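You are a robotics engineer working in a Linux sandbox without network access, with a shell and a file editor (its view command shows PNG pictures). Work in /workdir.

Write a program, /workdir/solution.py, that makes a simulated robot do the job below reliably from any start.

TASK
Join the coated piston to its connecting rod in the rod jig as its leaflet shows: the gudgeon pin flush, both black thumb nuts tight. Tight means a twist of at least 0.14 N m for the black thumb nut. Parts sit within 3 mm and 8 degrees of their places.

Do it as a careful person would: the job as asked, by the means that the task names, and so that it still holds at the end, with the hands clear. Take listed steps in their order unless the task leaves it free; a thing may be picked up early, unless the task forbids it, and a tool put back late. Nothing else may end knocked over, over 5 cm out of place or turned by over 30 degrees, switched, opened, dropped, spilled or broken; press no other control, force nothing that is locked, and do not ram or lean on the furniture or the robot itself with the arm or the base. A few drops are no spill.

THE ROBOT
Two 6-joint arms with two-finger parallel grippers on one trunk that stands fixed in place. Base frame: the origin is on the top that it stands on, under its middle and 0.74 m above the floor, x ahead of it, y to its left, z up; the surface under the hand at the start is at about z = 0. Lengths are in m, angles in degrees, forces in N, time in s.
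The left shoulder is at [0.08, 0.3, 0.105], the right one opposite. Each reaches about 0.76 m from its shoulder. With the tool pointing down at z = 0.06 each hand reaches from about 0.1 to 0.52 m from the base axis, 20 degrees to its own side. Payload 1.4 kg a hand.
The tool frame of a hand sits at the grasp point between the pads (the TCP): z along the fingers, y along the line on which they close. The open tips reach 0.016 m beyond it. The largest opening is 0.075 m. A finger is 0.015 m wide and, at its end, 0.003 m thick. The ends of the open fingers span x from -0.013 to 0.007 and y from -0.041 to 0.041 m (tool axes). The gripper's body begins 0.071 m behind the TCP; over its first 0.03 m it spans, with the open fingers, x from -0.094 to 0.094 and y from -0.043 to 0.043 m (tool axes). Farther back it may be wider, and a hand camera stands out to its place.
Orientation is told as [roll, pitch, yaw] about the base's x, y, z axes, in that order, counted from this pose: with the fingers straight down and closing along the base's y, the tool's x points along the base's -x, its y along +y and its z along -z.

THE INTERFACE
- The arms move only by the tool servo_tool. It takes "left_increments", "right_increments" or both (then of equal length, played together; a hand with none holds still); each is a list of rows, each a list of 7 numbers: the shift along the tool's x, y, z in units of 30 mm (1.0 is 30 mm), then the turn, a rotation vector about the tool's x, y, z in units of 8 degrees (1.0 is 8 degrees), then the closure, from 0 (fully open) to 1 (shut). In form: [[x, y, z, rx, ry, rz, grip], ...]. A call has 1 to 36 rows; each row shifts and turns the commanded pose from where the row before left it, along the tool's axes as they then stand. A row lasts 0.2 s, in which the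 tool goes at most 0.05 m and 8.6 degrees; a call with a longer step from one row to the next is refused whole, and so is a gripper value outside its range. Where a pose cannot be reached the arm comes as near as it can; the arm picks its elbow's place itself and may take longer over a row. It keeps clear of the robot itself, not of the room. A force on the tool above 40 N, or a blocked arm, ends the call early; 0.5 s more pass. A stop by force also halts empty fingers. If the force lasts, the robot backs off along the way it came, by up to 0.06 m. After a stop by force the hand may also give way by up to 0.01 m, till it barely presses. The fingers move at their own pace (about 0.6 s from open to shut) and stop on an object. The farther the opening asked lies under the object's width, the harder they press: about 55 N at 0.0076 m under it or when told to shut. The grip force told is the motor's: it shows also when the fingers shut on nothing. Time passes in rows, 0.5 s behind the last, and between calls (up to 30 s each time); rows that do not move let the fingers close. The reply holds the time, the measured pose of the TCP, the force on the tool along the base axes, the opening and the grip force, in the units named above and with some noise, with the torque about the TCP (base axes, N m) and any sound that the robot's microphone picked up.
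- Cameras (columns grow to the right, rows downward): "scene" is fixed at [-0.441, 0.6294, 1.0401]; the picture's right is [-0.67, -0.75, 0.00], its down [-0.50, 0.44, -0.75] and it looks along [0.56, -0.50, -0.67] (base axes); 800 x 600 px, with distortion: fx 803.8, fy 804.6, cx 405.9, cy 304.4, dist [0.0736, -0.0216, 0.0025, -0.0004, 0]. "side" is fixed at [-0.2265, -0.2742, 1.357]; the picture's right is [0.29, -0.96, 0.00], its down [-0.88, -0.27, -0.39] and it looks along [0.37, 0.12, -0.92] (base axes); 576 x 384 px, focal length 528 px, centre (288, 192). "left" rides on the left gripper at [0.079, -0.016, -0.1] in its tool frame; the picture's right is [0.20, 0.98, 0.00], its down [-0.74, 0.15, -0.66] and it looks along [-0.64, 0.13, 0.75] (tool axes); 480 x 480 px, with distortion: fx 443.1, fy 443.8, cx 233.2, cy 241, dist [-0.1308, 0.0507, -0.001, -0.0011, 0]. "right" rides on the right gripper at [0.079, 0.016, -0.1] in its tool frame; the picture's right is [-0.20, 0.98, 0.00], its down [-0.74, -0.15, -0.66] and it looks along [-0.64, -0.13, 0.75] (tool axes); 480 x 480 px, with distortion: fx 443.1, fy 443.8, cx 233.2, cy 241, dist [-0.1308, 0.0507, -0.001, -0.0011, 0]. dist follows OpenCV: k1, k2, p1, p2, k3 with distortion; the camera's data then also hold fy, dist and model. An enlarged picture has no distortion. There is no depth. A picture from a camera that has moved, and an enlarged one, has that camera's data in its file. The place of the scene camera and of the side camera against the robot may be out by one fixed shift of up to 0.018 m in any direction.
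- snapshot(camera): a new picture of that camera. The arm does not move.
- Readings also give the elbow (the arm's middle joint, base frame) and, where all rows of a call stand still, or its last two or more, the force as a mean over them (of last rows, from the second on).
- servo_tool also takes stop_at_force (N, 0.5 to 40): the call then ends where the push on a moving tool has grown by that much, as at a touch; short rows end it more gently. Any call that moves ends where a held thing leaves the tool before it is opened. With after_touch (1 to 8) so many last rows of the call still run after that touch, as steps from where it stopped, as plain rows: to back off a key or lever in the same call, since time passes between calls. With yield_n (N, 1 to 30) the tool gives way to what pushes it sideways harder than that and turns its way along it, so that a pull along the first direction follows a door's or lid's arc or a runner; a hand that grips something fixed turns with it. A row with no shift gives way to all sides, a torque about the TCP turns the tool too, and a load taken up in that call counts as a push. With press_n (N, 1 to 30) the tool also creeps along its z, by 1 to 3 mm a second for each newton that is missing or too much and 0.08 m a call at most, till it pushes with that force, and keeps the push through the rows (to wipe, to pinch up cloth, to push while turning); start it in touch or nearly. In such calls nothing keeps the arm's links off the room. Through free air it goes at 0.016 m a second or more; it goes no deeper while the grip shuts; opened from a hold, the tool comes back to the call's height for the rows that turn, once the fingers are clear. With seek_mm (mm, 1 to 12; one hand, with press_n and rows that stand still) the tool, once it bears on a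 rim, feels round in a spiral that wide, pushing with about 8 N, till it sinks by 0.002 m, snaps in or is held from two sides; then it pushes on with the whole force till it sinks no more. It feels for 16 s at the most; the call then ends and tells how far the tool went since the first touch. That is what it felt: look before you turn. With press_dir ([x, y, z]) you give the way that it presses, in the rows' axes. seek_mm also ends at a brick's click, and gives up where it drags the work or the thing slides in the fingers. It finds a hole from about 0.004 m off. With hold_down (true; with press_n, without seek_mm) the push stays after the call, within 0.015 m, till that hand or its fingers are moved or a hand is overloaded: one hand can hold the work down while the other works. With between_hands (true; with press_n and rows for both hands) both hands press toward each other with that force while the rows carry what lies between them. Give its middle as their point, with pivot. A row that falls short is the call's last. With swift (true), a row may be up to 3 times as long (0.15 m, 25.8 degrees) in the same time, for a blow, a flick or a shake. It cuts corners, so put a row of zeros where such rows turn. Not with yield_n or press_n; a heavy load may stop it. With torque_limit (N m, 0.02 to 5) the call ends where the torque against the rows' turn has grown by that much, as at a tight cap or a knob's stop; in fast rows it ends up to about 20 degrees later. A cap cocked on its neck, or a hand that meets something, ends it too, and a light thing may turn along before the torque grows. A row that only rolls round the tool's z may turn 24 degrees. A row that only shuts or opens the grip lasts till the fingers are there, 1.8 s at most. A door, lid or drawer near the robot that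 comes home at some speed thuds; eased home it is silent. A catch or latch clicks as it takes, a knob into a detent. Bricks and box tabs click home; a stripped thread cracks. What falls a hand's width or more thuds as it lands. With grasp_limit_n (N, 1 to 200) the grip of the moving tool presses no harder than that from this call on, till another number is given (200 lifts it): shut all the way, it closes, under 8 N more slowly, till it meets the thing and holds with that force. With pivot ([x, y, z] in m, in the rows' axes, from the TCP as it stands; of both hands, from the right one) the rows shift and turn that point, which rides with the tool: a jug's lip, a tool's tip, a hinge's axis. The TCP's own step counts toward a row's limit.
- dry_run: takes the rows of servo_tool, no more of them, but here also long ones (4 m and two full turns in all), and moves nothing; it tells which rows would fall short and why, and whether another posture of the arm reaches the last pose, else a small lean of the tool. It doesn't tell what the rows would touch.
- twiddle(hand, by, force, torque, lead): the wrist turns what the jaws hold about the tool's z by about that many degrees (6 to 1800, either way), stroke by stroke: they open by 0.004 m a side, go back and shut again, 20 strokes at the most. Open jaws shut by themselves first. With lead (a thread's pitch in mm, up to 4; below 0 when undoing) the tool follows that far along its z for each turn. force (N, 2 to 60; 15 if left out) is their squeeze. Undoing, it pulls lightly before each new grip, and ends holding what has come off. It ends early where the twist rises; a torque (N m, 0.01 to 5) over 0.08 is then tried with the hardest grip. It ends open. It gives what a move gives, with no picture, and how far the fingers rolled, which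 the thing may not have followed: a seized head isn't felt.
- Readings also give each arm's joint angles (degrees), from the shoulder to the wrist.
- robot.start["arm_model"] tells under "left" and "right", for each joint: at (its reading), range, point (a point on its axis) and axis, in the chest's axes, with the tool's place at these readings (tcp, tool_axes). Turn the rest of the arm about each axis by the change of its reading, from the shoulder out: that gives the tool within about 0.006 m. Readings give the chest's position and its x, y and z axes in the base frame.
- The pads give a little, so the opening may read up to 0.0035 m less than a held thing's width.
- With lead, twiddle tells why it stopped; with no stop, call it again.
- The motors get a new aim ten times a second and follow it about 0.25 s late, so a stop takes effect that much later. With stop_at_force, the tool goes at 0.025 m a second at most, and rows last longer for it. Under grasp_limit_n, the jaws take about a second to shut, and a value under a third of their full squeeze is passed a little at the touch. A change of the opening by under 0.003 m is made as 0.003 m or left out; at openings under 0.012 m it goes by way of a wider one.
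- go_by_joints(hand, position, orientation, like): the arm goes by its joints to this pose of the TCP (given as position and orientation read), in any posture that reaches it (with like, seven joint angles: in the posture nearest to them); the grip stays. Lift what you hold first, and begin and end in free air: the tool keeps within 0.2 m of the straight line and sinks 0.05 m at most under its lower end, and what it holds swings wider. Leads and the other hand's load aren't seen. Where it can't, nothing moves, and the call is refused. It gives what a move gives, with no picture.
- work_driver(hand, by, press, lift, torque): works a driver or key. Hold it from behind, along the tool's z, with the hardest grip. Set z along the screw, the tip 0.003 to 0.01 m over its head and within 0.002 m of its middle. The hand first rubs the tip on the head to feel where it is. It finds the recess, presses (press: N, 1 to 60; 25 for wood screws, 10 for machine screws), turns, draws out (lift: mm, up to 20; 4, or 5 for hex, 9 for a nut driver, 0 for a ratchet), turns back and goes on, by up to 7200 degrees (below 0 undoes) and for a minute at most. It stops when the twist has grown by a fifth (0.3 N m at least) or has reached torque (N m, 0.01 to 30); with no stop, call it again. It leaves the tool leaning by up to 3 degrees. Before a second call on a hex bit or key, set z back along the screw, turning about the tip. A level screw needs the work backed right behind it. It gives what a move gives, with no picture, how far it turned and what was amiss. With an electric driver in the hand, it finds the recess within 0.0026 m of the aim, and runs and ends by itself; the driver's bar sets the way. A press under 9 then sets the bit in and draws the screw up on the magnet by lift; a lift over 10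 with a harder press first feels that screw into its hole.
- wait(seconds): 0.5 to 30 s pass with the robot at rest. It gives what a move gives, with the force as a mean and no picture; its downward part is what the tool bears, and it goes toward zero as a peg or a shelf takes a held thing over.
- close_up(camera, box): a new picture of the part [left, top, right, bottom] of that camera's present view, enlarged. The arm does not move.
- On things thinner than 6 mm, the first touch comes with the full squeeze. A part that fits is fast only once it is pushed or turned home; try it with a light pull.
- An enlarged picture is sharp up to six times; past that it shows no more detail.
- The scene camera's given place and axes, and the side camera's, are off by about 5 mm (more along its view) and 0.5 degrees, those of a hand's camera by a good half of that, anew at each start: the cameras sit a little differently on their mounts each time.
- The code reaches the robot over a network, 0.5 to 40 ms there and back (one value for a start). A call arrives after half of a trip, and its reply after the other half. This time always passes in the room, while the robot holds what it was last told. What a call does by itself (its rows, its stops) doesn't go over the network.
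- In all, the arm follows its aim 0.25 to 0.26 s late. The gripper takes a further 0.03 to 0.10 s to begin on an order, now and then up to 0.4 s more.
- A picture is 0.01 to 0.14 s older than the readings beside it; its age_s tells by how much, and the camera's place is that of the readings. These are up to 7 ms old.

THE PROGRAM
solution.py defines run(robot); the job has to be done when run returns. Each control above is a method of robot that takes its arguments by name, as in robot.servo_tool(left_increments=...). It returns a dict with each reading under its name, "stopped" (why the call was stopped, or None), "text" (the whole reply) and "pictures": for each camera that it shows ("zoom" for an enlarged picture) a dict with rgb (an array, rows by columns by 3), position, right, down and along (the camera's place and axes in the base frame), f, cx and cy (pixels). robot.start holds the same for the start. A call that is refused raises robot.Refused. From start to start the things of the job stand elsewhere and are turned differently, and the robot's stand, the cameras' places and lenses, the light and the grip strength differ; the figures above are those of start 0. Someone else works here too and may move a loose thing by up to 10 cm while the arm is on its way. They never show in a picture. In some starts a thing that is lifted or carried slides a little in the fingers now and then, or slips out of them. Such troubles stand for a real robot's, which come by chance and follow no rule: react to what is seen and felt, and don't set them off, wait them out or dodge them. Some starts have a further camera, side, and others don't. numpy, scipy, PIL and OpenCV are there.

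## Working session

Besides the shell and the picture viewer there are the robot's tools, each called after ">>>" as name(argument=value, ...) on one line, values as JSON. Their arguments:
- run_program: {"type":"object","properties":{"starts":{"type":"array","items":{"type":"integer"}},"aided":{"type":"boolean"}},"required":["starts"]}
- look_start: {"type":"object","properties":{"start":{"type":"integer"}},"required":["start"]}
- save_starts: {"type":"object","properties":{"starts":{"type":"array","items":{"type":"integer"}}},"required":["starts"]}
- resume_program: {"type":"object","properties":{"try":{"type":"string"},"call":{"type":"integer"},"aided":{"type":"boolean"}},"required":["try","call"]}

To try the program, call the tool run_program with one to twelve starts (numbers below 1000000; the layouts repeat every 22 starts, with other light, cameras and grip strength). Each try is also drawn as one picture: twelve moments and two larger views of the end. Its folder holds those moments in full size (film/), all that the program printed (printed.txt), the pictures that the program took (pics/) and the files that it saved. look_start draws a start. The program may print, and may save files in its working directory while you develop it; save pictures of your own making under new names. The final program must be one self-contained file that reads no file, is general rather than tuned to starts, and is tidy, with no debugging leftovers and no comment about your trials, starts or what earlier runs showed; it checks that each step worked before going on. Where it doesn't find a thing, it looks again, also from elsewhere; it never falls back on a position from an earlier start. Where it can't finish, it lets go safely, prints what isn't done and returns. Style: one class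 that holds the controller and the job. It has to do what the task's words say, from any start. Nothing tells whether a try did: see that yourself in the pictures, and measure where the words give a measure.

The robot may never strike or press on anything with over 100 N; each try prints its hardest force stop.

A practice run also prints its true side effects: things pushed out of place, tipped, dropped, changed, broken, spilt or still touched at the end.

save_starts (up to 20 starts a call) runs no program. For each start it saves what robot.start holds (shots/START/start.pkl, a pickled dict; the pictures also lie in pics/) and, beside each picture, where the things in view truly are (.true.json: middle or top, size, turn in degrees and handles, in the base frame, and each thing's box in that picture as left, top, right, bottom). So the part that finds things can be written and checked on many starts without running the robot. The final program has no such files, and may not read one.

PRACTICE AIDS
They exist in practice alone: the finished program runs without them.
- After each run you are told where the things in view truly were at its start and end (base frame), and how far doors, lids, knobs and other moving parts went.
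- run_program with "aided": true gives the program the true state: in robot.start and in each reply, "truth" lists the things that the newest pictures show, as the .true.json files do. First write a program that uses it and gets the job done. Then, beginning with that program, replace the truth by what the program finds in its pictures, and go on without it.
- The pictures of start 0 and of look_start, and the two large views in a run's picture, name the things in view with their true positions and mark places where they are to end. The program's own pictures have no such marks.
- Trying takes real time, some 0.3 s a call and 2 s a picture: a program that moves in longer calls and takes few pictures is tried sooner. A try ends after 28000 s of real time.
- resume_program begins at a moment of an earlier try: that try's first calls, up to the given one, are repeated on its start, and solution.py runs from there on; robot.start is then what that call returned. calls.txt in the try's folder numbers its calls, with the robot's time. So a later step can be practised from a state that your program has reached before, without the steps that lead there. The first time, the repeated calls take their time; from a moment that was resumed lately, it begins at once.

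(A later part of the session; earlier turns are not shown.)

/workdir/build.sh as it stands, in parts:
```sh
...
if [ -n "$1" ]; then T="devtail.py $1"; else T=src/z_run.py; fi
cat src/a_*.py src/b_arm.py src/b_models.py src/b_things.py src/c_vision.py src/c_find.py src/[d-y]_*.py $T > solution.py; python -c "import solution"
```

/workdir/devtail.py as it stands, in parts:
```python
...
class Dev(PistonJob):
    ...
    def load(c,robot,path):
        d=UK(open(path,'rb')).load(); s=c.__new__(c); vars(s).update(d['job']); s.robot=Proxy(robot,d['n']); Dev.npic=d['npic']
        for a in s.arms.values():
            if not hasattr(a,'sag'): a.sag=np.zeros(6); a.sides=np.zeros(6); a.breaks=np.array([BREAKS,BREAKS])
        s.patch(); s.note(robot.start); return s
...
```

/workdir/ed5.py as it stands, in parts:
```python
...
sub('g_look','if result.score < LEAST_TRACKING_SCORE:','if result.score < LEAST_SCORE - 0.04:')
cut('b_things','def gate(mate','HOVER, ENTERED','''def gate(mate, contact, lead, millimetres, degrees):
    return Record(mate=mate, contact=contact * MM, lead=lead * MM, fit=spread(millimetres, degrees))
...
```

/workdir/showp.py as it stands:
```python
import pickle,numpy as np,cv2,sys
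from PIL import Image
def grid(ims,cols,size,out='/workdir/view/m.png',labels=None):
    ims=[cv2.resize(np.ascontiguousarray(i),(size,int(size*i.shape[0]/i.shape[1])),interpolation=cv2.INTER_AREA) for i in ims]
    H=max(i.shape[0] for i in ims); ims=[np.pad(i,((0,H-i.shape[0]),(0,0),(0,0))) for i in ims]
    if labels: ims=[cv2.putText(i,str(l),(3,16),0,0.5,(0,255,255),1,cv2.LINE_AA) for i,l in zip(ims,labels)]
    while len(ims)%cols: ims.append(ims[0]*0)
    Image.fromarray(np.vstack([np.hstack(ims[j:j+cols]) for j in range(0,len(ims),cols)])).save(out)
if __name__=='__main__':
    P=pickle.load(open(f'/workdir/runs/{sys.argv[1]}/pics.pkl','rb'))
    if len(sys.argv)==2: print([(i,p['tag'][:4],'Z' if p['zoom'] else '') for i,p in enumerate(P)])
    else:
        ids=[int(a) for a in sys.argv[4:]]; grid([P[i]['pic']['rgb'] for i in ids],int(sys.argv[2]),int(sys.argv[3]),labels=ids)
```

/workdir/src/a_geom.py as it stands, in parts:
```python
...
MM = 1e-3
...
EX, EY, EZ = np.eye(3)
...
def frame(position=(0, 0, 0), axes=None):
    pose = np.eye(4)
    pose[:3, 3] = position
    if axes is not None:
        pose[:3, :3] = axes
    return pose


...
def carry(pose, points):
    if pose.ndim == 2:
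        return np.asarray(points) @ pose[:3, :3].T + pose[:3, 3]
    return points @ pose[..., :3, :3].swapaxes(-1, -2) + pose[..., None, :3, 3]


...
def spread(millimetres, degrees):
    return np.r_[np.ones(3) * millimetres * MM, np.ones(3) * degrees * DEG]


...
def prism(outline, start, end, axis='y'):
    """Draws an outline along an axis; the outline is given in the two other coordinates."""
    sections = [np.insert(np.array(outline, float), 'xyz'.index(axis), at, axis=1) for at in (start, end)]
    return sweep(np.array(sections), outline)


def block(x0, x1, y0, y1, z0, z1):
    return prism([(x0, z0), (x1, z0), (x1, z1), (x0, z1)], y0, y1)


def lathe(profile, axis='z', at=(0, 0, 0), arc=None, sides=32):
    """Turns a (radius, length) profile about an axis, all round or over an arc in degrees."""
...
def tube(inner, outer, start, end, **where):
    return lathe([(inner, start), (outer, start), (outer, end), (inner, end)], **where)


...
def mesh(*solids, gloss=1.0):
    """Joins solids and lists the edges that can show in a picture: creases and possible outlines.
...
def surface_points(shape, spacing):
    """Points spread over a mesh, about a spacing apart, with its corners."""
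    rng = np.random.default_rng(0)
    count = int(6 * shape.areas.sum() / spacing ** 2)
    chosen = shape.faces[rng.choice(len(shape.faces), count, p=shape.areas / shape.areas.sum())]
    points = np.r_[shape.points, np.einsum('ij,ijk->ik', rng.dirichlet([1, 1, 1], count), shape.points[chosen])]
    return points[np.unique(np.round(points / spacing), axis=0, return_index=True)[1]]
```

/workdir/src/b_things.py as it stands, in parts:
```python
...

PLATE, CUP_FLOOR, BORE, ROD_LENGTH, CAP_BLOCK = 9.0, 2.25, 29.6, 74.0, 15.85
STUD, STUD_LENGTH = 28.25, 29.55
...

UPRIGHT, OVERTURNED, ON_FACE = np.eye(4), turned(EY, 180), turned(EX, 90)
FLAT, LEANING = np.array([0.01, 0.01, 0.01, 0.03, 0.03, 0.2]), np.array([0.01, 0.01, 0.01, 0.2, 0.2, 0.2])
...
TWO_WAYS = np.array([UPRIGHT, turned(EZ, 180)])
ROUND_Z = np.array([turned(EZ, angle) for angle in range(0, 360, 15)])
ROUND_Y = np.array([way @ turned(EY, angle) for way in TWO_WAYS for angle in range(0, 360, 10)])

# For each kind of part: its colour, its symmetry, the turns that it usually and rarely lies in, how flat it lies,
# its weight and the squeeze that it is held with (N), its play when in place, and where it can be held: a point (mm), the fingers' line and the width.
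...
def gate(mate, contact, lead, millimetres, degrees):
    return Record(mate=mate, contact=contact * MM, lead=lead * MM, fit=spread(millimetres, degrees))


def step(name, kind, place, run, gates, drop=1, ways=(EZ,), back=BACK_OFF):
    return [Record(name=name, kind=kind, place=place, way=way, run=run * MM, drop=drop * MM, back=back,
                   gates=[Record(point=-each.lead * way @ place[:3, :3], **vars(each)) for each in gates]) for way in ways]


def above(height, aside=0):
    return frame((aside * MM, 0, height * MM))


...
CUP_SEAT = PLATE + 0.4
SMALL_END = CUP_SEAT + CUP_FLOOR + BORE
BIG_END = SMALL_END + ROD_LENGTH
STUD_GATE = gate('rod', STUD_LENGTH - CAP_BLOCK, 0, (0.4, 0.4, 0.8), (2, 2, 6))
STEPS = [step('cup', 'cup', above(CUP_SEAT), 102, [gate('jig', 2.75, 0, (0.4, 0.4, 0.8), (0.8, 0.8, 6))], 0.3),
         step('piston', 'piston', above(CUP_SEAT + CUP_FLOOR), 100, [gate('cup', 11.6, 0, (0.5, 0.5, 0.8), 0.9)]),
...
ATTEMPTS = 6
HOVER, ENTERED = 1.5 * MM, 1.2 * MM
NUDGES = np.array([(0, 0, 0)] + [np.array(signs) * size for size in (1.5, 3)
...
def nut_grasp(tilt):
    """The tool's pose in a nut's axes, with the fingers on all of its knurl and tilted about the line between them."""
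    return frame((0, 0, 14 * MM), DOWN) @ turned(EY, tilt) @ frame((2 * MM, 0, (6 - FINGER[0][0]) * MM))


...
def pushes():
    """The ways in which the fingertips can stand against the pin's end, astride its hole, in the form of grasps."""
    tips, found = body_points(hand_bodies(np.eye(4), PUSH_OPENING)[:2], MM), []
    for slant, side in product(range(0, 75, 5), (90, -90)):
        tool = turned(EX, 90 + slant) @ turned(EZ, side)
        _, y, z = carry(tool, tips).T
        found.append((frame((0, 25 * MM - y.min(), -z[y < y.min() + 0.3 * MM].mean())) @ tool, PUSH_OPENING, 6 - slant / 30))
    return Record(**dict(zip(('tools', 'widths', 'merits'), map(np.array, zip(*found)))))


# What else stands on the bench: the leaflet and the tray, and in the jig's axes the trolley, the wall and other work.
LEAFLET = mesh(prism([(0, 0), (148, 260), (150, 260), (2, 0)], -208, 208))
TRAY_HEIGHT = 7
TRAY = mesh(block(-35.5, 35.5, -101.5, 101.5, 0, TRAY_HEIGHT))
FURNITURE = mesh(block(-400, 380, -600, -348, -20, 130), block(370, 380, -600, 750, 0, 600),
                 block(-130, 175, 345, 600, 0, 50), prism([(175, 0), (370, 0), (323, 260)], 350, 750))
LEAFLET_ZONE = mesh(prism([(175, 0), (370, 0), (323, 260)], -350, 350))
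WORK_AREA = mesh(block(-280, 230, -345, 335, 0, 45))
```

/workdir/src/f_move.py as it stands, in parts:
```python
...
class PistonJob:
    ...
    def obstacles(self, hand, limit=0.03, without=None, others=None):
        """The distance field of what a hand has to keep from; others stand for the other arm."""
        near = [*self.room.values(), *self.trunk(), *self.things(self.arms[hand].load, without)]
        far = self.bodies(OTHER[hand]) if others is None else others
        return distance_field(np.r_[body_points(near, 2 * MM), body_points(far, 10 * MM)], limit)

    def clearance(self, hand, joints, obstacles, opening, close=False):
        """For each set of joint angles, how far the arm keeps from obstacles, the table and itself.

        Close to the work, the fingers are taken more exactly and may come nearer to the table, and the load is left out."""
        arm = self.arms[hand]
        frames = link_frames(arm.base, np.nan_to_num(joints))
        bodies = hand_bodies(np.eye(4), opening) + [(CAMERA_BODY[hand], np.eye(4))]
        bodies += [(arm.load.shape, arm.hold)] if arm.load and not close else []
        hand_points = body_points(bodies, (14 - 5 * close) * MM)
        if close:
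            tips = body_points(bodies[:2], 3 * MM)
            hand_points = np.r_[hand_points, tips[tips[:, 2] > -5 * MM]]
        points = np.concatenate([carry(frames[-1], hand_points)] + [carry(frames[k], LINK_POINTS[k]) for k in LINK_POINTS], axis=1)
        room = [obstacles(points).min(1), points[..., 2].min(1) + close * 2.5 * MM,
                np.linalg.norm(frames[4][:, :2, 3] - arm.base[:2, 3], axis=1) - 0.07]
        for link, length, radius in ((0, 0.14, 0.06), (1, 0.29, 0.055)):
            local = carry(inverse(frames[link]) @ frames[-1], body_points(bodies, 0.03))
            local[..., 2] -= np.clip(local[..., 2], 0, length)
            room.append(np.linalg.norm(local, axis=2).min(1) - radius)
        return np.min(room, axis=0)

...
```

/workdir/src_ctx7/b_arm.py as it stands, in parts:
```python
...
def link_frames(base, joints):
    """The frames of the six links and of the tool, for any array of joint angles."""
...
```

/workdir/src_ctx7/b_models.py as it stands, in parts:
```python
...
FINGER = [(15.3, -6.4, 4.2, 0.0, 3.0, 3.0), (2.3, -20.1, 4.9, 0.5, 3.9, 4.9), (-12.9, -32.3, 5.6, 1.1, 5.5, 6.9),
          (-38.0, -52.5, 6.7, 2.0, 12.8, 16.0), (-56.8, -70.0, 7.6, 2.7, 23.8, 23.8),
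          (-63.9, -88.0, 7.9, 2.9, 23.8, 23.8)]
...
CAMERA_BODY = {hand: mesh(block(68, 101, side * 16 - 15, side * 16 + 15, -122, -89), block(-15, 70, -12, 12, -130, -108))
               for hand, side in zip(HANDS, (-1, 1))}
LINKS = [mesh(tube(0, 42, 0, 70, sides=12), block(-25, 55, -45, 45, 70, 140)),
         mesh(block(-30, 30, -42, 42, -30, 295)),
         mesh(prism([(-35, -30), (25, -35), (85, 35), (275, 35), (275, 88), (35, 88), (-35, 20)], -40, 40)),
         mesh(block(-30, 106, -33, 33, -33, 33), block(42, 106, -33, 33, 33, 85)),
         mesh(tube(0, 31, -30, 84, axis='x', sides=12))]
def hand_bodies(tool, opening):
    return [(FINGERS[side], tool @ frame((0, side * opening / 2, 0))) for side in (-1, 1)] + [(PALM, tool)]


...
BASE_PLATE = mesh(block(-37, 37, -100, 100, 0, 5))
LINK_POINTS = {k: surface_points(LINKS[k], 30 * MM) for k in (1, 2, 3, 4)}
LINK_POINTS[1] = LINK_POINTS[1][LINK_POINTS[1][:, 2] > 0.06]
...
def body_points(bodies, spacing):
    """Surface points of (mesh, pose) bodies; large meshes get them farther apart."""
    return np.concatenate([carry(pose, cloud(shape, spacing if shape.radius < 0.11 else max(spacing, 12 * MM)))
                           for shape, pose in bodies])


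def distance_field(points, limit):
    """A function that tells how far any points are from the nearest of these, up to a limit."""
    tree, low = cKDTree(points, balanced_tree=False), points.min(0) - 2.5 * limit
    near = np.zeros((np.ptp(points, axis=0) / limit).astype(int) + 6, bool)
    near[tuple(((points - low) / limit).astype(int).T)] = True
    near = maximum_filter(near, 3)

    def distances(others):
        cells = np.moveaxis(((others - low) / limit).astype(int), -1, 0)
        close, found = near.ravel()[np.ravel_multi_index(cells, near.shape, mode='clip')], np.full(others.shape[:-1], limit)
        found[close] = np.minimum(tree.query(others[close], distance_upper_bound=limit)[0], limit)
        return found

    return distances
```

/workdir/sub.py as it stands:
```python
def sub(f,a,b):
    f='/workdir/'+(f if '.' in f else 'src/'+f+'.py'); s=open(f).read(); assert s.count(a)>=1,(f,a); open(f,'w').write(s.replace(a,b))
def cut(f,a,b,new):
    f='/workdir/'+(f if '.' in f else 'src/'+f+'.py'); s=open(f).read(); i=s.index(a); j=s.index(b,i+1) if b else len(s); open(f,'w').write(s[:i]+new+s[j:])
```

View /workdir/view/m.png

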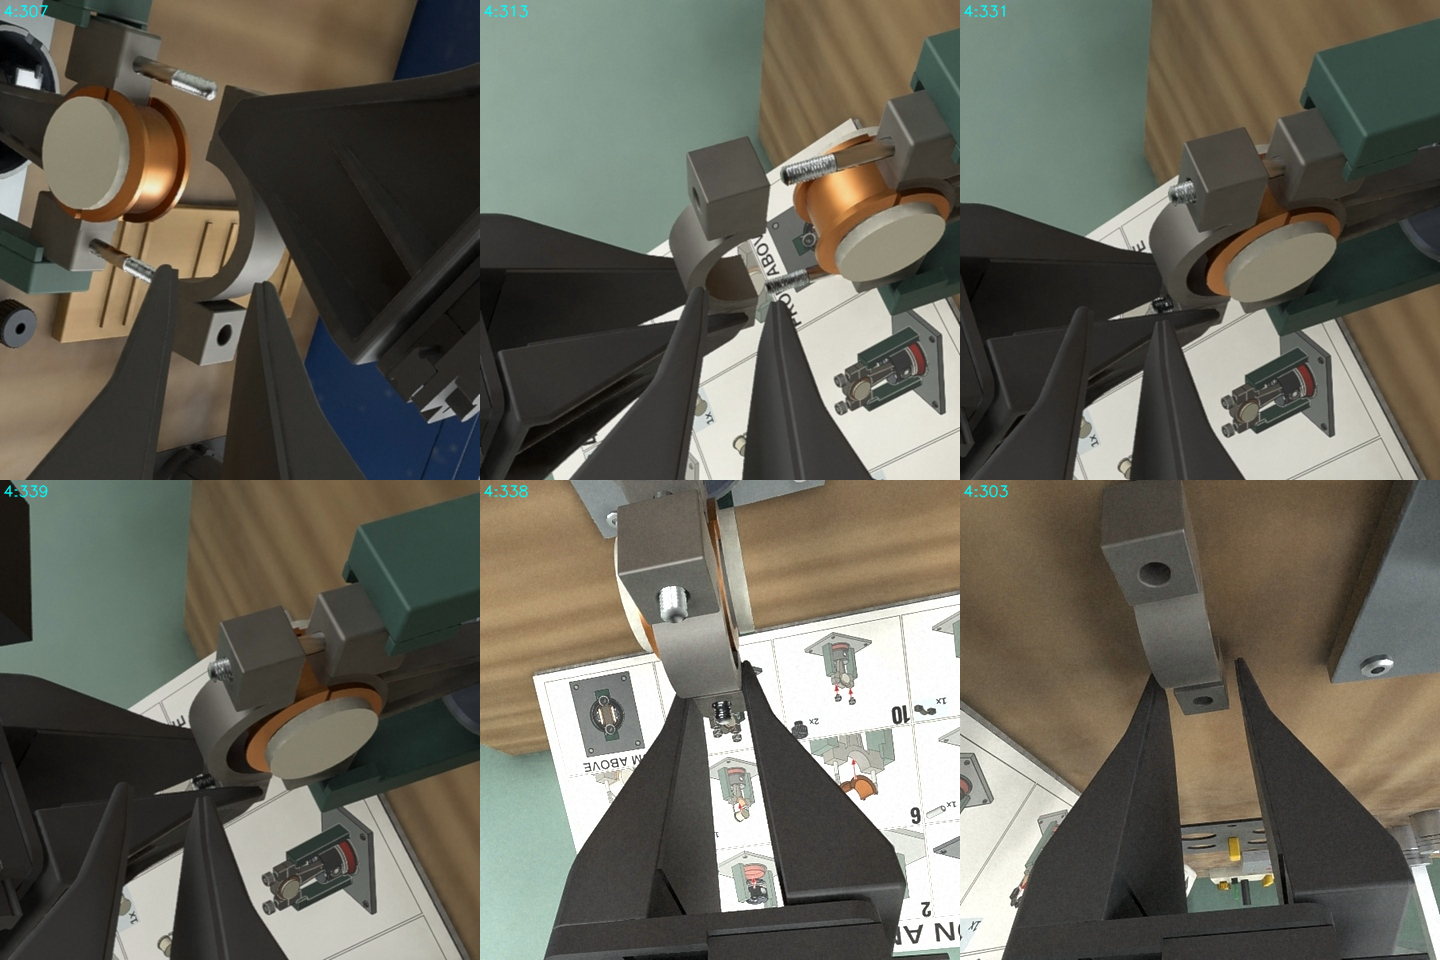

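```bash
cd /workdir && for s in 4 1 5 6; do echo "== $s"; for st in "lower shell" "journal" "upper shell"; do n=$(grep -n "STEP $st" runs/026_start$s/log.txt | head -1 | cut -d: -f1); sed -n "$((n-9)),$((n))p" runs/026_start$s/log.txt | grep -v "settle\|watcher" | cut -c1-62 | tail -7; done; done
```

```text
== 4
  #244 l [ 0.41 -0.55  0.99 |-1.38  0.54 -0.40]  jig 53/328 0.
  grip right 27.0 -> 26.5 0.1
  #245 l [ 0.39 -0.29  0.16 |-0.61 -0.48  0.36]  jig 57/331 0.
  #246 r [-0.03 -0.49 -0.23 |-0.42 -0.26  0.12]  jig 74/680 0.
  #247 l [ 0.36 -0.23  0.12 |-0.37 -0.29  0.18]  jig 58/334 0.
  #248 r [-0.03 -0.50 -0.25 |-0.42 -0.22  0.12]  jig 73/681 0.
STEP lower shell True 
  #271 l [ 0.04 -0.19  1.32 |-0.86  3.11 -0.60]  jig 55/372 0.
  grip right 36.8 -> 37.1 0.2
  #272 l [-0.24 -0.59  0.06 |-0.33  4.08 -0.09]  jig 57/375 0.
  #273 r [-0.08 -0.26  0.14 |-0.35  4.58 -0.21]  jig 74/278 0.
  #274 l [ 0.30  1.21  0.16 |-0.28  0.93 -0.18]  jig 57/376 0.
  #275 r [-0.06 -0.23  0.10 |-0.27  1.21 -0.16]  jig 72/279 0.
STEP journal True 
 through
  grip right 27.0 -> 27.3 0.0
  #297 l [-0.07  0.15  0.28 | 1.35 -0.77 -0.43]  jig 69/278 0.
  #298 r [-0.03 -0.41  0.11 | 1.57 -1.07 -0.24]  jig 72/343 2.
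  #299 l [ 0.73  0.79  0.37 | 1.63 -1.31 -0.22]  jig 70/284 0.
  #300 r [ 1.26  1.52  0.62 | 1.50 -1.46  0.07]  jig 69/410 0.
STEP upper shell True 
== 1
  #235 l [ 0.61  0.34  2.52 |-0.71  1.00 -0.41]  jig 60/484 0.
  grip right 27.0 -> 26.5 0.1
  #236 l [ 0.40 -0.30 -0.25 |-0.30 -0.13 -0.21]  jig 59/502 0.
  #237 r [ 0.09  0.23 -0.21 |-0.28 -0.17 -0.13]  jig 73/675 0.
  #238 l [ 0.35 -0.25 -0.27 |-0.43 -0.11 -0.03]  jig 59/495 0.
  #239 r [ 0.11  0.21 -0.24 |-0.33 -0.10 -0.14]  jig 73/676 0.
STEP lower shell True 
  #262 l [-0.10 -0.08  1.32 |-1.05  2.78 -0.05]  jig 56/508 0.
  grip right 36.8 -> 37.0 0.0
  #263 l [-0.43 -0.47 -0.00 | 0.15  2.11  0.89]  jig 60/512 0.
  #264 r [-0.19 -0.54  0.09 | 0.10  2.37  0.84]  jig 70/445 1.
  #265 l [ 0.16 -0.90  0.09 | 0.11  0.30  0.85]  jig 58/501 0.
  #266 r [-0.15 -0.55  0.08 | 0.17  0.57  0.82]  jig 73/480 0.
STEP journal True 
  #291 l [-0.58  0.68  5.09 |-0.68  0.90  0.08]  jig 60/307 0.
  grip right 27.0 -> 27.4 0.1
  #292 l [-0.67  0.84 -0.05 | 0.08 -0.05 -0.62]  jig 62/335 0.
  #293 r [-0.41  0.40 -0.15 | 0.04 -0.23 -0.56]  jig 71/292 0.
  #294 l [-0.19  0.13 -0.31 | 0.07 -0.32 -0.52]  jig 60/327 0.
  #295 r [-0.32  0.36 -0.23 | 0.05 -0.34 -0.55]  jig 70/309 0.
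STEP upper shell True 
== 5
  #290 l [-0.29  0.11  0.21 | 0.34  1.60  0.13]  jig 61/497 0.
  grip right 27.0 -> 26.6 0.0
  #291 l [-0.03  0.09 -0.22 | 0.97  0.27  0.39]  jig 61/498 0.
  #292 r [-0.12  0.15 -0.09 | 0.12  0.02  0.23]  jig 75/721 0.
  #293 l [ 0.55 -0.01 -0.09 | 0.27  0.05  0.33]  jig 61/495 0.
  #294 r [-0.17  0.11 -0.07 | 0.10 -0.02  0.22]  jig 74/722 0.
STEP lower shell True 
  #331 l [-0.54  0.18  1.60 |-0.66  3.74 -0.53]  jig 51/417 0.
  grip right 36.8 -> 36.7 0.0
  #332 l [-0.28 -0.15  0.22 |-0.33  5.41  0.13]  jig 51/422 0.
  #333 r [-0.03 -0.16  0.10 |-0.29  5.39  0.16]  jig 71/391 0.
  #334 l [ 0.11 -0.28  0.01 |-0.29  0.12  0.20]  jig 51/418 0.
  #335 r [ 0.01 -0.19  0.08 |-0.27  0.09  0.16]  jig 72/398 0.
STEP journal True 
  #356 l [ 0.24 -0.13  4.27 |-0.16  0.87 -0.26]  jig 54/330 0.
  grip right 27.0 -> 26.6 0.1
  #357 l [-0.49  0.58  0.11 | 0.03 -0.48  0.76]  jig 52/365 0.
  #358 r [-0.02 -0.26 -0.10 |-0.01 -0.77  1.00]  jig 74/339 0.
  #359 l [ 0.06 -0.56 -0.17 |-0.02 -0.96  0.96]  jig 52/356 0.
  #360 r [-0.05 -0.25 -0.08 | 0.00 -0.87  0.98]  jig 73/346 0.
STEP upper shell True 
== 6
  #246 l [-0.54  0.30  0.65 |-0.54  1.12 -0.36]  jig 53/413 0.
  grip right 27.0 -> 26.5 0.1
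  #247 l [ 0.30  0.14 -0.17 |-0.17  0.02  0.34]  jig 43/415 0.
  #248 r [ 0.37  0.23 -0.10 |-0.47 -0.10  0.29]  jig 72/423 0.
  #249 l [ 0.45  0.13 -0.11 |-0.42 -0.15  0.31]  jig 47/416 0.
  #250 r [ 0.40  0.22 -0.09 |-0.39 -0.11  0.32]  jig 74/406 0.
STEP lower shell True 
  #273 l [-0.61  0.05  2.42 |-0.86  0.76 -0.18]  jig 55/474 0.
  grip right 36.8 -> 37.0 0.0
  #274 l [-0.10  0.08 -0.10 |-0.05  0.68 -0.22]  jig 55/491 0.
  #275 r [-0.08 -0.26 -0.12 |-0.23  0.65 -0.32]  jig 71/255 1.
  #276 l [-0.14 -0.17 -0.09 |-0.21  0.30 -0.31]  jig 55/486 0.
  #277 r [-0.06 -0.29 -0.10 |-0.24  0.22 -0.31]  jig 74/251 0.
STEP journal True 
  #310 l [ 0.14  0.70  3.86 | 0.24  0.28  0.11]  jig 61/313 0.
  grip right 27.0 -> 27.4 0.1
  #311 l [ 0.45  0.40 -0.13 |-0.46  1.06 -0.45]  jig 68/346 0.
  #312 r [ 0.41  0.32 -0.06 |-0.38  1.08 -0.44]  jig 72/376 1.
  #313 l [ 0.21 -0.16 -0.18 |-0.36  0.44 -0.43]  jig 66/349 0.
  #314 r [ 0.38  0.31 -0.03 |-0.37  0.51 -0.48]  jig 71/376 0.
STEP upper shell True 
```

```bash
cd /workdir && sed -n 455,476p runs/026_start4/log.txt | cut -c1-200; python off.py 26 3 480 4:295,296,297,298,299,300
```

```text
  #287 r [ 0.70  0.25 14.84 |-0.60 -0.04 -0.22]  jig 74/129 0.3 rod 58/259 0.4 she 74/58 0.3 spo 73/164 0.2 she 70/220 0.1
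  #288 l [ 0.71  0.23 14.78 |-0.56 -0.03 -0.22]  jig 54/251 0.3 rod 54/223 0.2 she 73/54 0.1 spo 66/230 0.1 she 66/203 0.3
 watcher True az 57 el 12 d 213
  #289 r [ 0.29  0.52 14.86 |-0.58 -0.06 -0.12]  jig 73/127 0.0 rod 59/256 0.1 she 71/56 0.2 spo 76/198 0.2 she 70/218 0.1
  #290 l [ 0.20  0.55 14.86 |-0.49  0.04 -0.15]  jig 66/75 3.4 rod 55/512 1.8 she 74/96 0.8 spo 78/258 1.1 she 72/312 0.5
 thread journal 8.0
  settle True 2 4.1 -> [-0.69  0.45 -0.21 | 0.21  0.31  0.29] F [-0.8, -1.9, -0.3]
  #291 r [ 0.33 -0.20 11.12 |-0.12 -0.33 -0.26]  jig 75/169 0.8 rod 61/279 0.3 she 58/52 2.5 spo 61/178 2.1 she 73/219 0.1
  #292 l [ 0.05 -0.13 11.26 |-0.14 -0.29 -0.20]  jig 66/112 1.8 rod 58/548 0.2 she 71/94 0.3 spo 63/245 1.6 she 71/299 0.5
  settle True 4 1.8 -> [-0.26 -0.12 -0.09 | 0.49  0.17  0.18] F [-0.9, -1.7, -1.4]
  #293 r [ 0.40 -0.25  9.44 |-0.52 -0.17 -0.25]  jig 74/186 0.3 pis 51/34 1.0 rod 62/284 0.0 she 67/48 0.7 spo 74/172 1.6 she 72/221 0.1
  #294 l [ 0.38 -0.23  9.41 |-0.51 -0.11 -0.20]  jig 69/133 1.6 rod 56/571 0.1 she 73/96 0.2 spo 75/238 1.3 she 72/286 0.2
  settle False 6 3.8 -> [-0.03  0.85  0.94 | 1.15  0.11  0.47] F [-0.4, 0.1, -2.3]
  #295 r [ 0.43 -0.66  4.62 |-1.18 -0.23 -0.61]  jig 73/251 0.5 pis 56/40 0.9 rod 62/309 0.4 she 69/77 1.2 spo 73/127 0.9 she 72/218 0.2
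  #296 l [ 0.46 -0.76  4.65 |-1.14 -0.23 -0.57]  jig 69/223 1.7 rod 56/598 0.1 she 69/119 0.8 spo 82/204 0.6 she 71/271 0.2
 through
  grip right 27.0 -> 27.3 0.0
  #297 l [-0.07  0.15  0.28 | 1.35 -0.77 -0.43]  jig 69/278 0.7 rod 56/630 0.3 she 74/76 2.4 spo 82/181 0.7 she 73/233 1.6
  #298 r [-0.03 -0.41  0.11 | 1.57 -1.07 -0.24]  jig 72/343 2.0 pis 65/101 0.8 rod 62/334 0.9 she 63/52 1.1 spo 85/176 1.1 she 74/250 1.0
  #299 l [ 0.73  0.79  0.37 | 1.63 -1.31 -0.22]  jig 70/284 0.1 rod 57/625 0.2 she 74/55 0.3 spo 80/139 0.3 she 74/232 2.5
  #300 r [ 1.26  1.52  0.62 | 1.50 -1.46  0.07]  jig 69/410 0.2 pis 61/106 0.1 rod 64/331 0.1 she 63/51 0.4 spo 70/229 0.2 she 42/229 1.3
STEP upper shell True 
```

View /workdir/view/m.png

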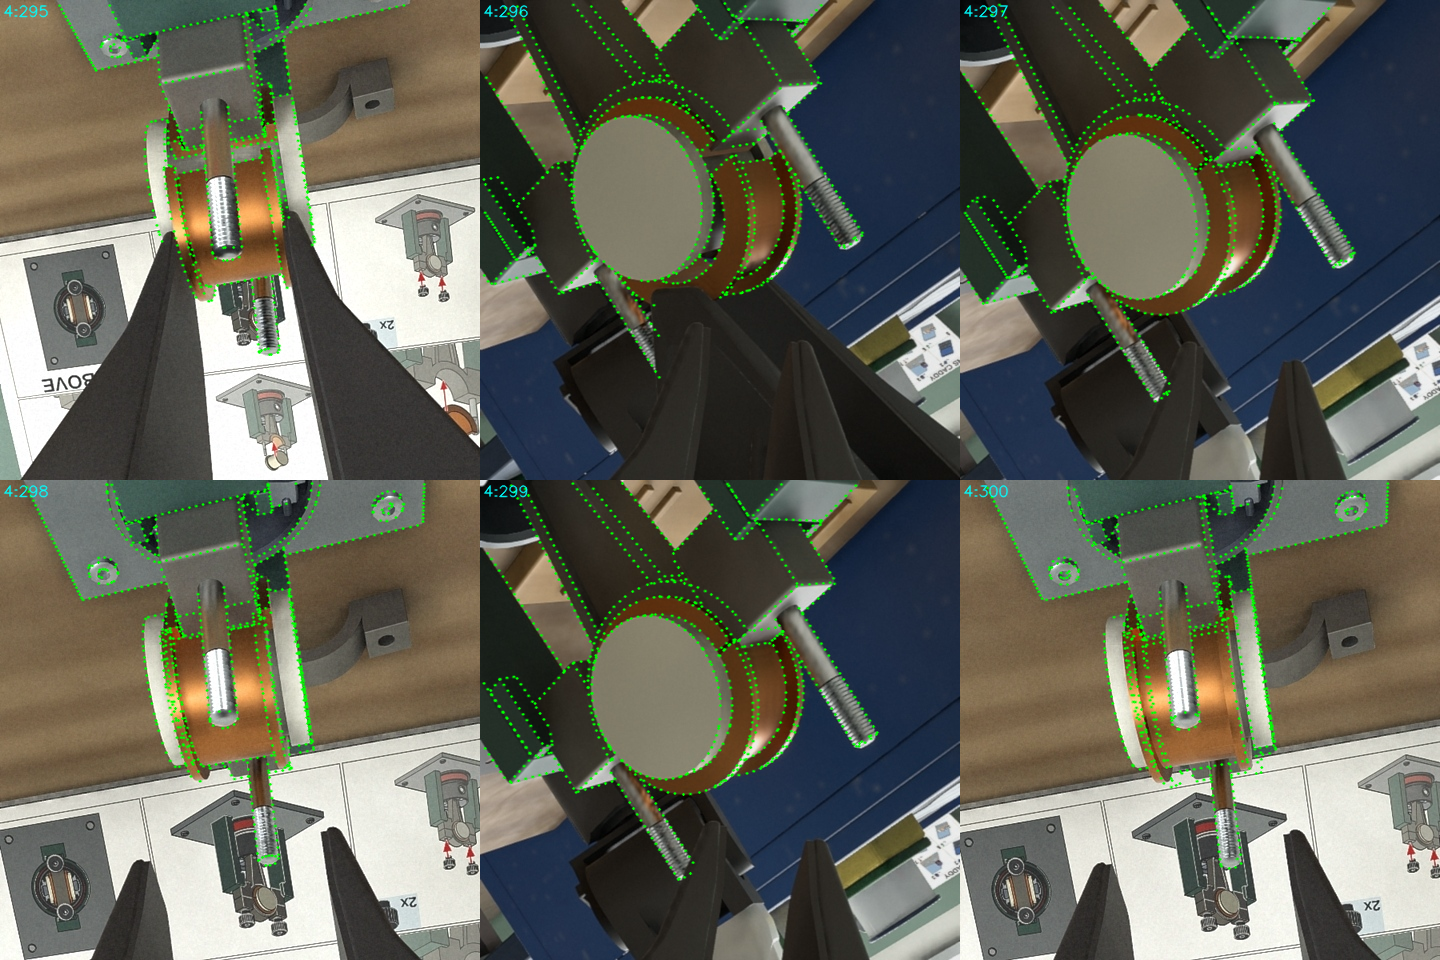

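```bash
cd /workdir && cp -r src src_ctx8 && cat > e1.py <<'EOF'
from sub import *
cut('b_things',"PLATE, CUP_FLOOR, BORE","UPRIGHT, OVERTURNED, ON_FACE",'''PLATE, CUP_FLOOR, BORE, ROD_LENGTH, CAP_BLOCK = 8.4, 2.25, 29.35, 73.35, 15.7
STUD, STUD_LENGTH = 28.0, 29.3


def jig_mesh():
    solids = [block(-74.35, 74.35, -59.45, 59.45, 0, PLATE), tube(29.4, 33.9, PLATE, PLATE + 3.1, sides=48)]
    for a in (1, -1):
        solids.append(block(a * 37.8, a * 48.75, -13.35, 13.35, PLATE, PLATE + 93.75))
        for b in (1, -1):
            lip = [(8.45, 76.2), (13.35, 76.2), (13.35, 94.15), (10.75, 94.15), (8.45, 90.1)]
            solids += [prism([(b * y, PLATE + z) for y, z in lip], a * 33.05, a * 37.8, 'x'),
                       tube(2, 4.9, PLATE, PLATE + 2, at=(a * 62.85, b * 47.85, 0), sides=16)]
    return mesh(*solids)


def piston_mesh():
    profile = [(0, 0), *((25.8, z) for z in (0, 18.25, 20.5, 38.45, 41.15, 45.7)), (23.8, 45.7), (21, 40), (21, 8), (0, 8)]
    points, faces = lathe(profile, sides=48)
    flat = np.isin(np.arange(len(points)) % len(profile), (3, 4))
    points[flat, 1] = np.clip(points[flat, 1], -23.85 * MM, 23.85 * MM)
    solids = [(points, faces)]
    solids += [tube(24.8, 25.82, *groove, sides=48) for groove in ((6.4, 7.8), (11.2, 12.35), (15.45, 17.15))]
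    for a in (1, -1):
        solids += [block(-12.7, 12.7, a * 8.25, a * 19.8, 8, 40.45),
                   tube(0, 8.4, a * 8.2, a * 23.9, axis='y', at=(0, 0, BORE))]
    return mesh(*solids)


def rod_mesh():
    solids = [tube(8.55, 11.6, -7.65, 7.65, axis='y'), prism([(-5.75, 9.9), (5.75, 9.9), (11, 52.5), (-11, 52.5)], -1, 1),
              tube(16.65, 23, -7.85, 7.85, axis='y', at=(0, 0, ROD_LENGTH), arc=(180, 360))]
    for a in (1, -1):
        solids += [prism([(a * 6.75, 8.4), (a * 12.05, 52.5), (a * 9.05, 52.5), (a * 3.85, 9.4)], -5.65, 5.65),
                   block(a * 17.45, a * 36.65, -7.7, 7.7, ROD_LENGTH - 21.4, ROD_LENGTH - 0.05),
                   tube(0, 2.5, ROD_LENGTH - 1, ROD_LENGTH + STUD_LENGTH, at=(a * STUD, 0, 0), sides=16)]
    return mesh(*solids)


def cap_mesh():
    solids = [tube(16.85, 22.3, -7.9, 7.9, axis='y', arc=(0, 180))]
    for a in (1, -1):
        solids += [block(a * 20.5, a * 36.9, -7.75, 7.75, 0.05, CAP_BLOCK),
                   tube(0, 3.05, 1, CAP_BLOCK + 0.05, at=(a * STUD, 0, 0), sides=16)]
    return mesh(*solids)


def flanged(inner, outer, rim, inside, outside):
    return [(inner, -outside), (rim, -outside), (rim, -inside), (outer, -inside),
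            (outer, inside), (rim, inside), (rim, outside), (inner, outside)]


JIG = jig_mesh()
POSTS = mesh(block(33, 50, -14, 14, 0, 104), block(-50, -33, -14, 14, 0, 104))
SHAPES = dict(
    cup=mesh(lathe([(0, 0), (29, 0), (29, 13.75), (26.55, 13.75), (26.55, CUP_FLOOR), (0, CUP_FLOOR)], sides=48)),
    piston=piston_mesh(),
    rod=rod_mesh(),
    pin=mesh(lathe([(4.6, -24.3), (6.85, -24.3), (8, -22.8), (8, 22.8), (6.85, 24.3), (4.6, 24.3)], axis='y'), gloss=2.5),
    shell=mesh(lathe(flanged(13.8, 16.45, 19.5, 8.4, 10.4), axis='y', arc=(180, 360))),
    spool=mesh(lathe(flanged(0, 13.6, 16.05, 11.1, 15.25), axis='y')),
    cap=cap_mesh(),
    nut=mesh(lathe([(2.8, 0), (5.05, 0), (5.05, 8.65), (9.95, 8.65), (9.95, 18.55), (9.1, 19.6), (2.8, 19.6)])))

''')
cut('b_things',"# For each kind of part","PARTS = ",'''# For each kind of part: its colour, its symmetry, the turns that it usually and rarely lies in, how flat it lies, its
# weight and the squeeze that it is held with (N), its play when in place, and where it can be held: a point (mm), the
# fingers' line and the width.
KINDS = dict(
    cup=Record(colour='red', alike=ROUND_Z, rests=[UPRIGHT], rare=[OVERTURNED], slack=FLAT, weight=0.1, squeeze=10,
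               play=spread((0.3, 0.3, 0.2), (0.15, 0.15, 1)), grips=[((0, 0, 12), EY, 58.5)]),
    piston=Record(colour='grey', alike=TWO_WAYS, rests=[UPRIGHT], rare=[], slack=FLAT, weight=1.2, squeeze=30,
                  play=spread((0.8, 0.8, 0.3), (0.2, 0.2, 3)),
                  grips=[((0, 0, 41.6), (x, 1, 0), 51.5) for x in (-0.6, 0, 0.6)]),
    rod=Record(colour='grey', alike=TWO_WAYS, rests=[ON_FACE], rare=[], slack=FLAT, weight=2.1, squeeze=50,
               play=spread((0.7, 0.9, 0.4), (1, 0.6, 1.5)),
               grips=[((0, 0, z), EX, 23) for z in (30, 36, 41.5)] + [((0, 0, 91), EX, 61.5)]),
    pin=Record(colour='white', alike=ROUND_Y, rests=[UPRIGHT], rare=[ON_FACE], slack=LEANING, weight=0.5, squeeze=40,
               play=spread((0.8, 1.5, 0.4), (0.6, 1, 2)), grips=[((0, 18, 0), EX, 16)]),
    shell=Record(colour='copper', alike=TWO_WAYS, rests=[UPRIGHT, OVERTURNED], rare=[ON_FACE], slack=LEANING, weight=0.1,
                 squeeze=14, play=spread((0.6, 1.2, 0.5), (1.5, 3, 2)),
                 grips=[((x, 0, z), EY, 21) for x, z in ((0, -18), (9, -15), (15.5, -7))]),
    spool=Record(colour='white', alike=ROUND_Y, rests=[UPRIGHT], rare=[ON_FACE], slack=LEANING, weight=0.3, squeeze=14,
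                 play=spread((0.6, 1.3, 0.5), (1.5, 1, 2)), grips=[((0, 0, 0), EY, 30.5)]),
    cap=Record(colour='grey', alike=TWO_WAYS, rests=[UPRIGHT], rare=[ON_FACE], slack=FLAT, weight=1.1, squeeze=35,
               play=spread((0.7, 1.2, 0.5), (1.5, 0.8, 1.5)), grips=[((x, 0, z), EY, 16) for x, z in ((0, 21), (28, 11))]),
    nut=Record(colour='black', alike=ROUND_Z, rests=[UPRIGHT], rare=[OVERTURNED, ON_FACE], slack=LEANING, weight=0.1,
               squeeze=20, play=spread((0.8, 1.2, 0.7), (1.5, 1.5, 1)), grips=[((0, 0, 14), EY, 20)]))
''')
cut('b_things',"STEPS = [step('cup'","HOVER, ENTERED",'''STEPS = [step('cup', 'cup', above(CUP_SEAT), 101, [gate('jig', 2.7, 0, (0.4, 0.4, 0.8), (0.8, 0.8, 6))], 0.3),
         step('piston', 'piston', above(CUP_SEAT + CUP_FLOOR), 99, [gate('cup', 11.5, 0, (0.5, 0.5, 0.8), 0.9)]),
         step('rod', 'rod', above(SMALL_END), 50,
              [gate('piston', 22.7, 11, (1.2, 0.4, 0.8), 1.1), gate('jig', 10.3, -52, (0.4, 0.7, 0.8), 0.8),
               gate('piston', 3.3, 11, (1.5, 0.35, 0.8), (1.2, 1.5, 3))]),
         step('gudgeon pin', 'pin', above(SMALL_END), 65,
              [gate('piston', 48.2, 24.3, (0.6, 1, 0.6), (0.9, 6, 0.9))], 20, (EY, -EY)),
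         step('lower shell', 'shell', above(BIG_END - 0.5), 56, [gate('rod', 10.8, 10, (1, 0.3, 0.8), (1, 1.5, 0.7))]),
         step('journal', 'spool', above(BIG_END - 1), 52, [gate('lower shell', 8.8, 0, (1, 0.35, 0.8), (0.9, 6, 0.9))]),
         step('upper shell', 'shell', above(BIG_END - 0.4) @ OVERTURNED, 38,
              [gate('journal', 8, 0, (1, 0.35, 0.8), (1, 1.5, 0.9))], 4),
         step('cap', 'cap', above(BIG_END), 42,
              [gate('rod', STUD_LENGTH, 0, (0.35, 0.35, 0.8), (0.8, 0.6, 0.5)),
               gate('upper shell', 8.7, 0, (1.2, 0.35, 0.8), (1.2, 1.2, 1))], 4),
         step('near nut', 'nut', above(BIG_END + CAP_BLOCK, -STUD), 19, [STUD_GATE], 7, back=6 * MM),
         step('far nut', 'nut', above(BIG_END + CAP_BLOCK, STUD), 19, [STUD_GATE], 7, back=6 * MM)]

# The mates that tell only where they are, and whose turn they share. The bearing's parts are centred on the rod before
# they are let go, so that their plays don't add up.
GUIDES = dict(cup='jig', shell='rod', spool='rod')
CENTRING = Record(mate='rod', contact=0, point=np.zeros(3), fit=spread((2, 0.25, 2), (2, 6, 2)))
PUSH_GATE = Record(mate='piston', point=np.zeros(3), fit=spread((1, 0.4, 1), 3))
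FLUSH, PUSH_OPENING = 0.8 * MM, 11.5 * MM
SHOVE, HARDEST_SHOVE = 2, 10
NUT_OPENING, NUT_SQUEEZE, THREAD_START, STROKES, TIGHT = 30 * MM, 35, 5 * MM, 40, 0.25
ATTEMPTS = 6
''')
sub('b_things',"frame((2 * MM, 0, (6 - FINGER","frame((4 * MM, 0, (6 - FINGER")
sub('b_things',"frame((0, 25 * MM - y.min()","frame((0, 24.8 * MM - y.min()")
cut('b_things',"# What else stands on the bench",None,'''# What else stands on the bench: the leaflet and the tray, and in the jig's axes the trolley, the wall and other work.
LEAFLET = mesh(prism([(0, 0), (147, 258), (149, 258), (2, 0)], -206, 206))
LEAFLET_ROOM = mesh(prism([(-5, 0), (142, 262), (155, 262), (8, 0)], -211, 211))
TRAY_HEIGHT = 7
TRAY = mesh(block(-35.2, 35.2, -100.6, 100.6, 0, TRAY_HEIGHT))
FURNITURE = mesh(block(-400, 380, -700, -345, -20, 155), block(-60, 90, -530, -450, 0, 205),
                 block(-450, -310, -560, -420, 0, 420), block(370, 380, -600, 750, 0, 600),
                 block(-130, 175, 345, 600, 0, 50), prism([(175, 0), (370, 0), (323, 260)], 350, 750))
LEAFLET_ZONE = mesh(prism([(175, 0), (370, 0), (323, 260)], -350, 350))
WORK_AREA = mesh(block(-280, 290, -345, 335, 0, 45))
''')
# clearance
cut('b_models',"def distance_field",None,'''def distance_field(points, limit):
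    """A function that tells how far any points are from the nearest of these, divided by a caution, up to a limit."""
    tree = cKDTree(points, balanced_tree=False)

    @cache
    def cells_near(reach):
        low, near = points.min(0) - 2.5 * reach, np.zeros((np.ptp(points, axis=0) / reach).astype(int) + 6, bool)
        near[tuple(((points - low) / reach).astype(int).T)] = True
        return low, maximum_filter(near, 3)

    def distances(others, caution=1):
        reach = caution * limit
        low, near = cells_near(reach)
        cells = np.moveaxis(((others - low) / reach).astype(int), -1, 0)
        close, found = near.ravel()[np.ravel_multi_index(cells, near.shape, mode='clip')], np.full(others.shape[:-1], reach)
        found[close] = np.minimum(tree.query(others[close], distance_upper_bound=reach)[0], reach)
        return found / caution

    return distances
''')
sub('b_models',"surface_points(LINKS[k], 30 * MM)","surface_points(LINKS[k], 22 * MM)")
cut('f_move',"    def clearance(","        for link, length, radius",'''    def clearance(self, hand, joints, obstacles, opening, close=False):
        """For each set of joint angles, how far the arm keeps from obstacles, the table and itself.

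        Close to the work, the load is left out, the fingertips may come nearer to the table, and the room counts the
        less the farther it is from them."""
        arm = self.arms[hand]
        frames = link_frames(arm.base, np.nan_to_num(joints))
        bodies = hand_bodies(np.eye(4), opening) + [(CAMERA_BODY[hand], np.eye(4))]
        links = np.concatenate([carry(frames[k], points) for k, points in LINK_POINTS.items()], axis=1)
        if close:
            fine, coarse = body_points(bodies[:2], 3 * MM), body_points(bodies[:2], 6 * MM)
            groups = [(fine[fine[:, 2] > -8 * MM], 1), (coarse[coarse[:, 2] < -8 * MM], 1.5),
                      (body_points(bodies[2:], 8 * MM), 2.5)]
        else:
            bodies += [(arm.load.shape, arm.hold)] if arm.load else []
            groups = [(body_points(bodies, 14 * MM), 1)]
        room = [np.linalg.norm(frames[4][:, :2, 3] - arm.base[:2, 3], axis=1) - 0.07]
        for points, caution in [(carry(frames[-1], points), caution) for points, caution in groups] + [(links, 1 + 4 * close)]:
            room += [obstacles(points, caution).min(1), (points[..., 2].min(1) + close * 2.5 * MM) / caution]
''')
EOF
python e1.py && cat t43.py t58.py t61.py
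```

```text
from off import *
for st in map(int,sys.argv[2:]):
    j=ck(int(sys.argv[1]),st,'survey'); 
    for a in j.arms.values(): a.read=PARKED.copy()
    for ways in STEPS:
        t=time.time(); parts=j.loose(ways[0].kind); ps=[p for p in (j.plan(q,q.pose,ways,j.surroundings(q)) for q in parts) if p]; tag=''
        if not ps: ps=[p for p in (j.plan_relay(q,ways) for q in parts) if p]; tag='RELAY'
        p=max(ps,key=lambda p:p.rating) if ps else None
        print(st,ways[0].name,tag,p and (p.hand,round(p.rating,1),[int(angle_between((s.pose@g)[:3,2],-EZ)) for s,g in zip(p.stops,p.tools)],(p.tools[1][:3,3]*1e3).round().tolist()),'%.0fs'%(time.time()-t))
        q=p.part if p else parts[0]; 
        if q.kind=='pin':
          for step in ways:
            stop=j.jig_stop(step,3*MM); stop.move,stop.back,stop.gap=stop.move*.032/step.run,0,0
            p=j.choose(q,pushes(),[[stop]],j.surroundings(q)); print('  push',step.way,p and (p.hand,round(p.rating,1),p.tools[0][:3,2],p.tools[0][:3,1]))
        q.pose=j.seat(ways[0]); q.place=ways[0].place; j.placed[ways[0].name]=q
from off import *
for d in sorted(glob.glob('/workdir/runs/02[45]_start*')+glob.glob('/workdir/runs/01[3-6]_start*')):
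    run,start=map(int,re.findall(r'\d+',d)) if (re:=__import__('re')) else 0
    try: j=ck(run,start,'survey'); view=getview(run,start,1)
    except Exception as e: continue
    poses = [j.jig.pose @ frame((0.2, y, 0)) @ turned(EZ, yaw) for y in (-0.1, 0, 0.1) for yaw in range(-8, 9, 2)]
    white = colour_maps(view, j.wood[view.camera])['white']; covered = silhouette(view, view.screens, 4)
    fits = search(view, LEAFLET, poses, [], FLAT * [1, 1, 0.1, 0.2, 0.2, 1], 0.06, 6)
    matches = [colour_match(view, white, LEAFLET, each.pose, covered) for each in fits]
    scores = [each.score * np.sqrt(shown) * (inside - around) for each, (shown, inside, around) in zip(fits, matches)]
    k=np.argmax(scores); L=inverse(j.jig.pose)@fits[k].pose
    print(run,start,view.camera,j.room['leaflet'][0] is LEAFLET,'%.2f %.2f'%(scores[k],fits[k].score),np.array(matches[k]),L[:3,3]*1e3,'%.1f'%(rotation_vector(L)[2]/DEG))
from off import *
j=ck(25,5,'cap'); nut=j.loose('nut')[0]
J0=j.jig.pose.copy()
for p in j.placed.values():
    if p is not j.jig: p.pose=J0@p.place
for xy in ((.27,-.04),(.35,-.04),(.37,-.02),(.35,-.15)):
    D=frame((*xy,0))@inverse(frame(j.jig.pose[:3,3]))
    for p in [j.jig,*j.parts]: p.pose=D@p.pose
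    j.room={k:(a,D@b) for k,(a,b) in j.room.items()}
    for st in STEPS[-2:]:
        S=j.surroundings(nut); stop=j.jig_stop(st[0],st[0].drop)
        print(xy,st[0].name,[ '%.0f'%j.rate('right',stop.pose@ROUND_Z@g,stop,.026,S['right']).max() for g in NUT_GRASPS.tools])
```

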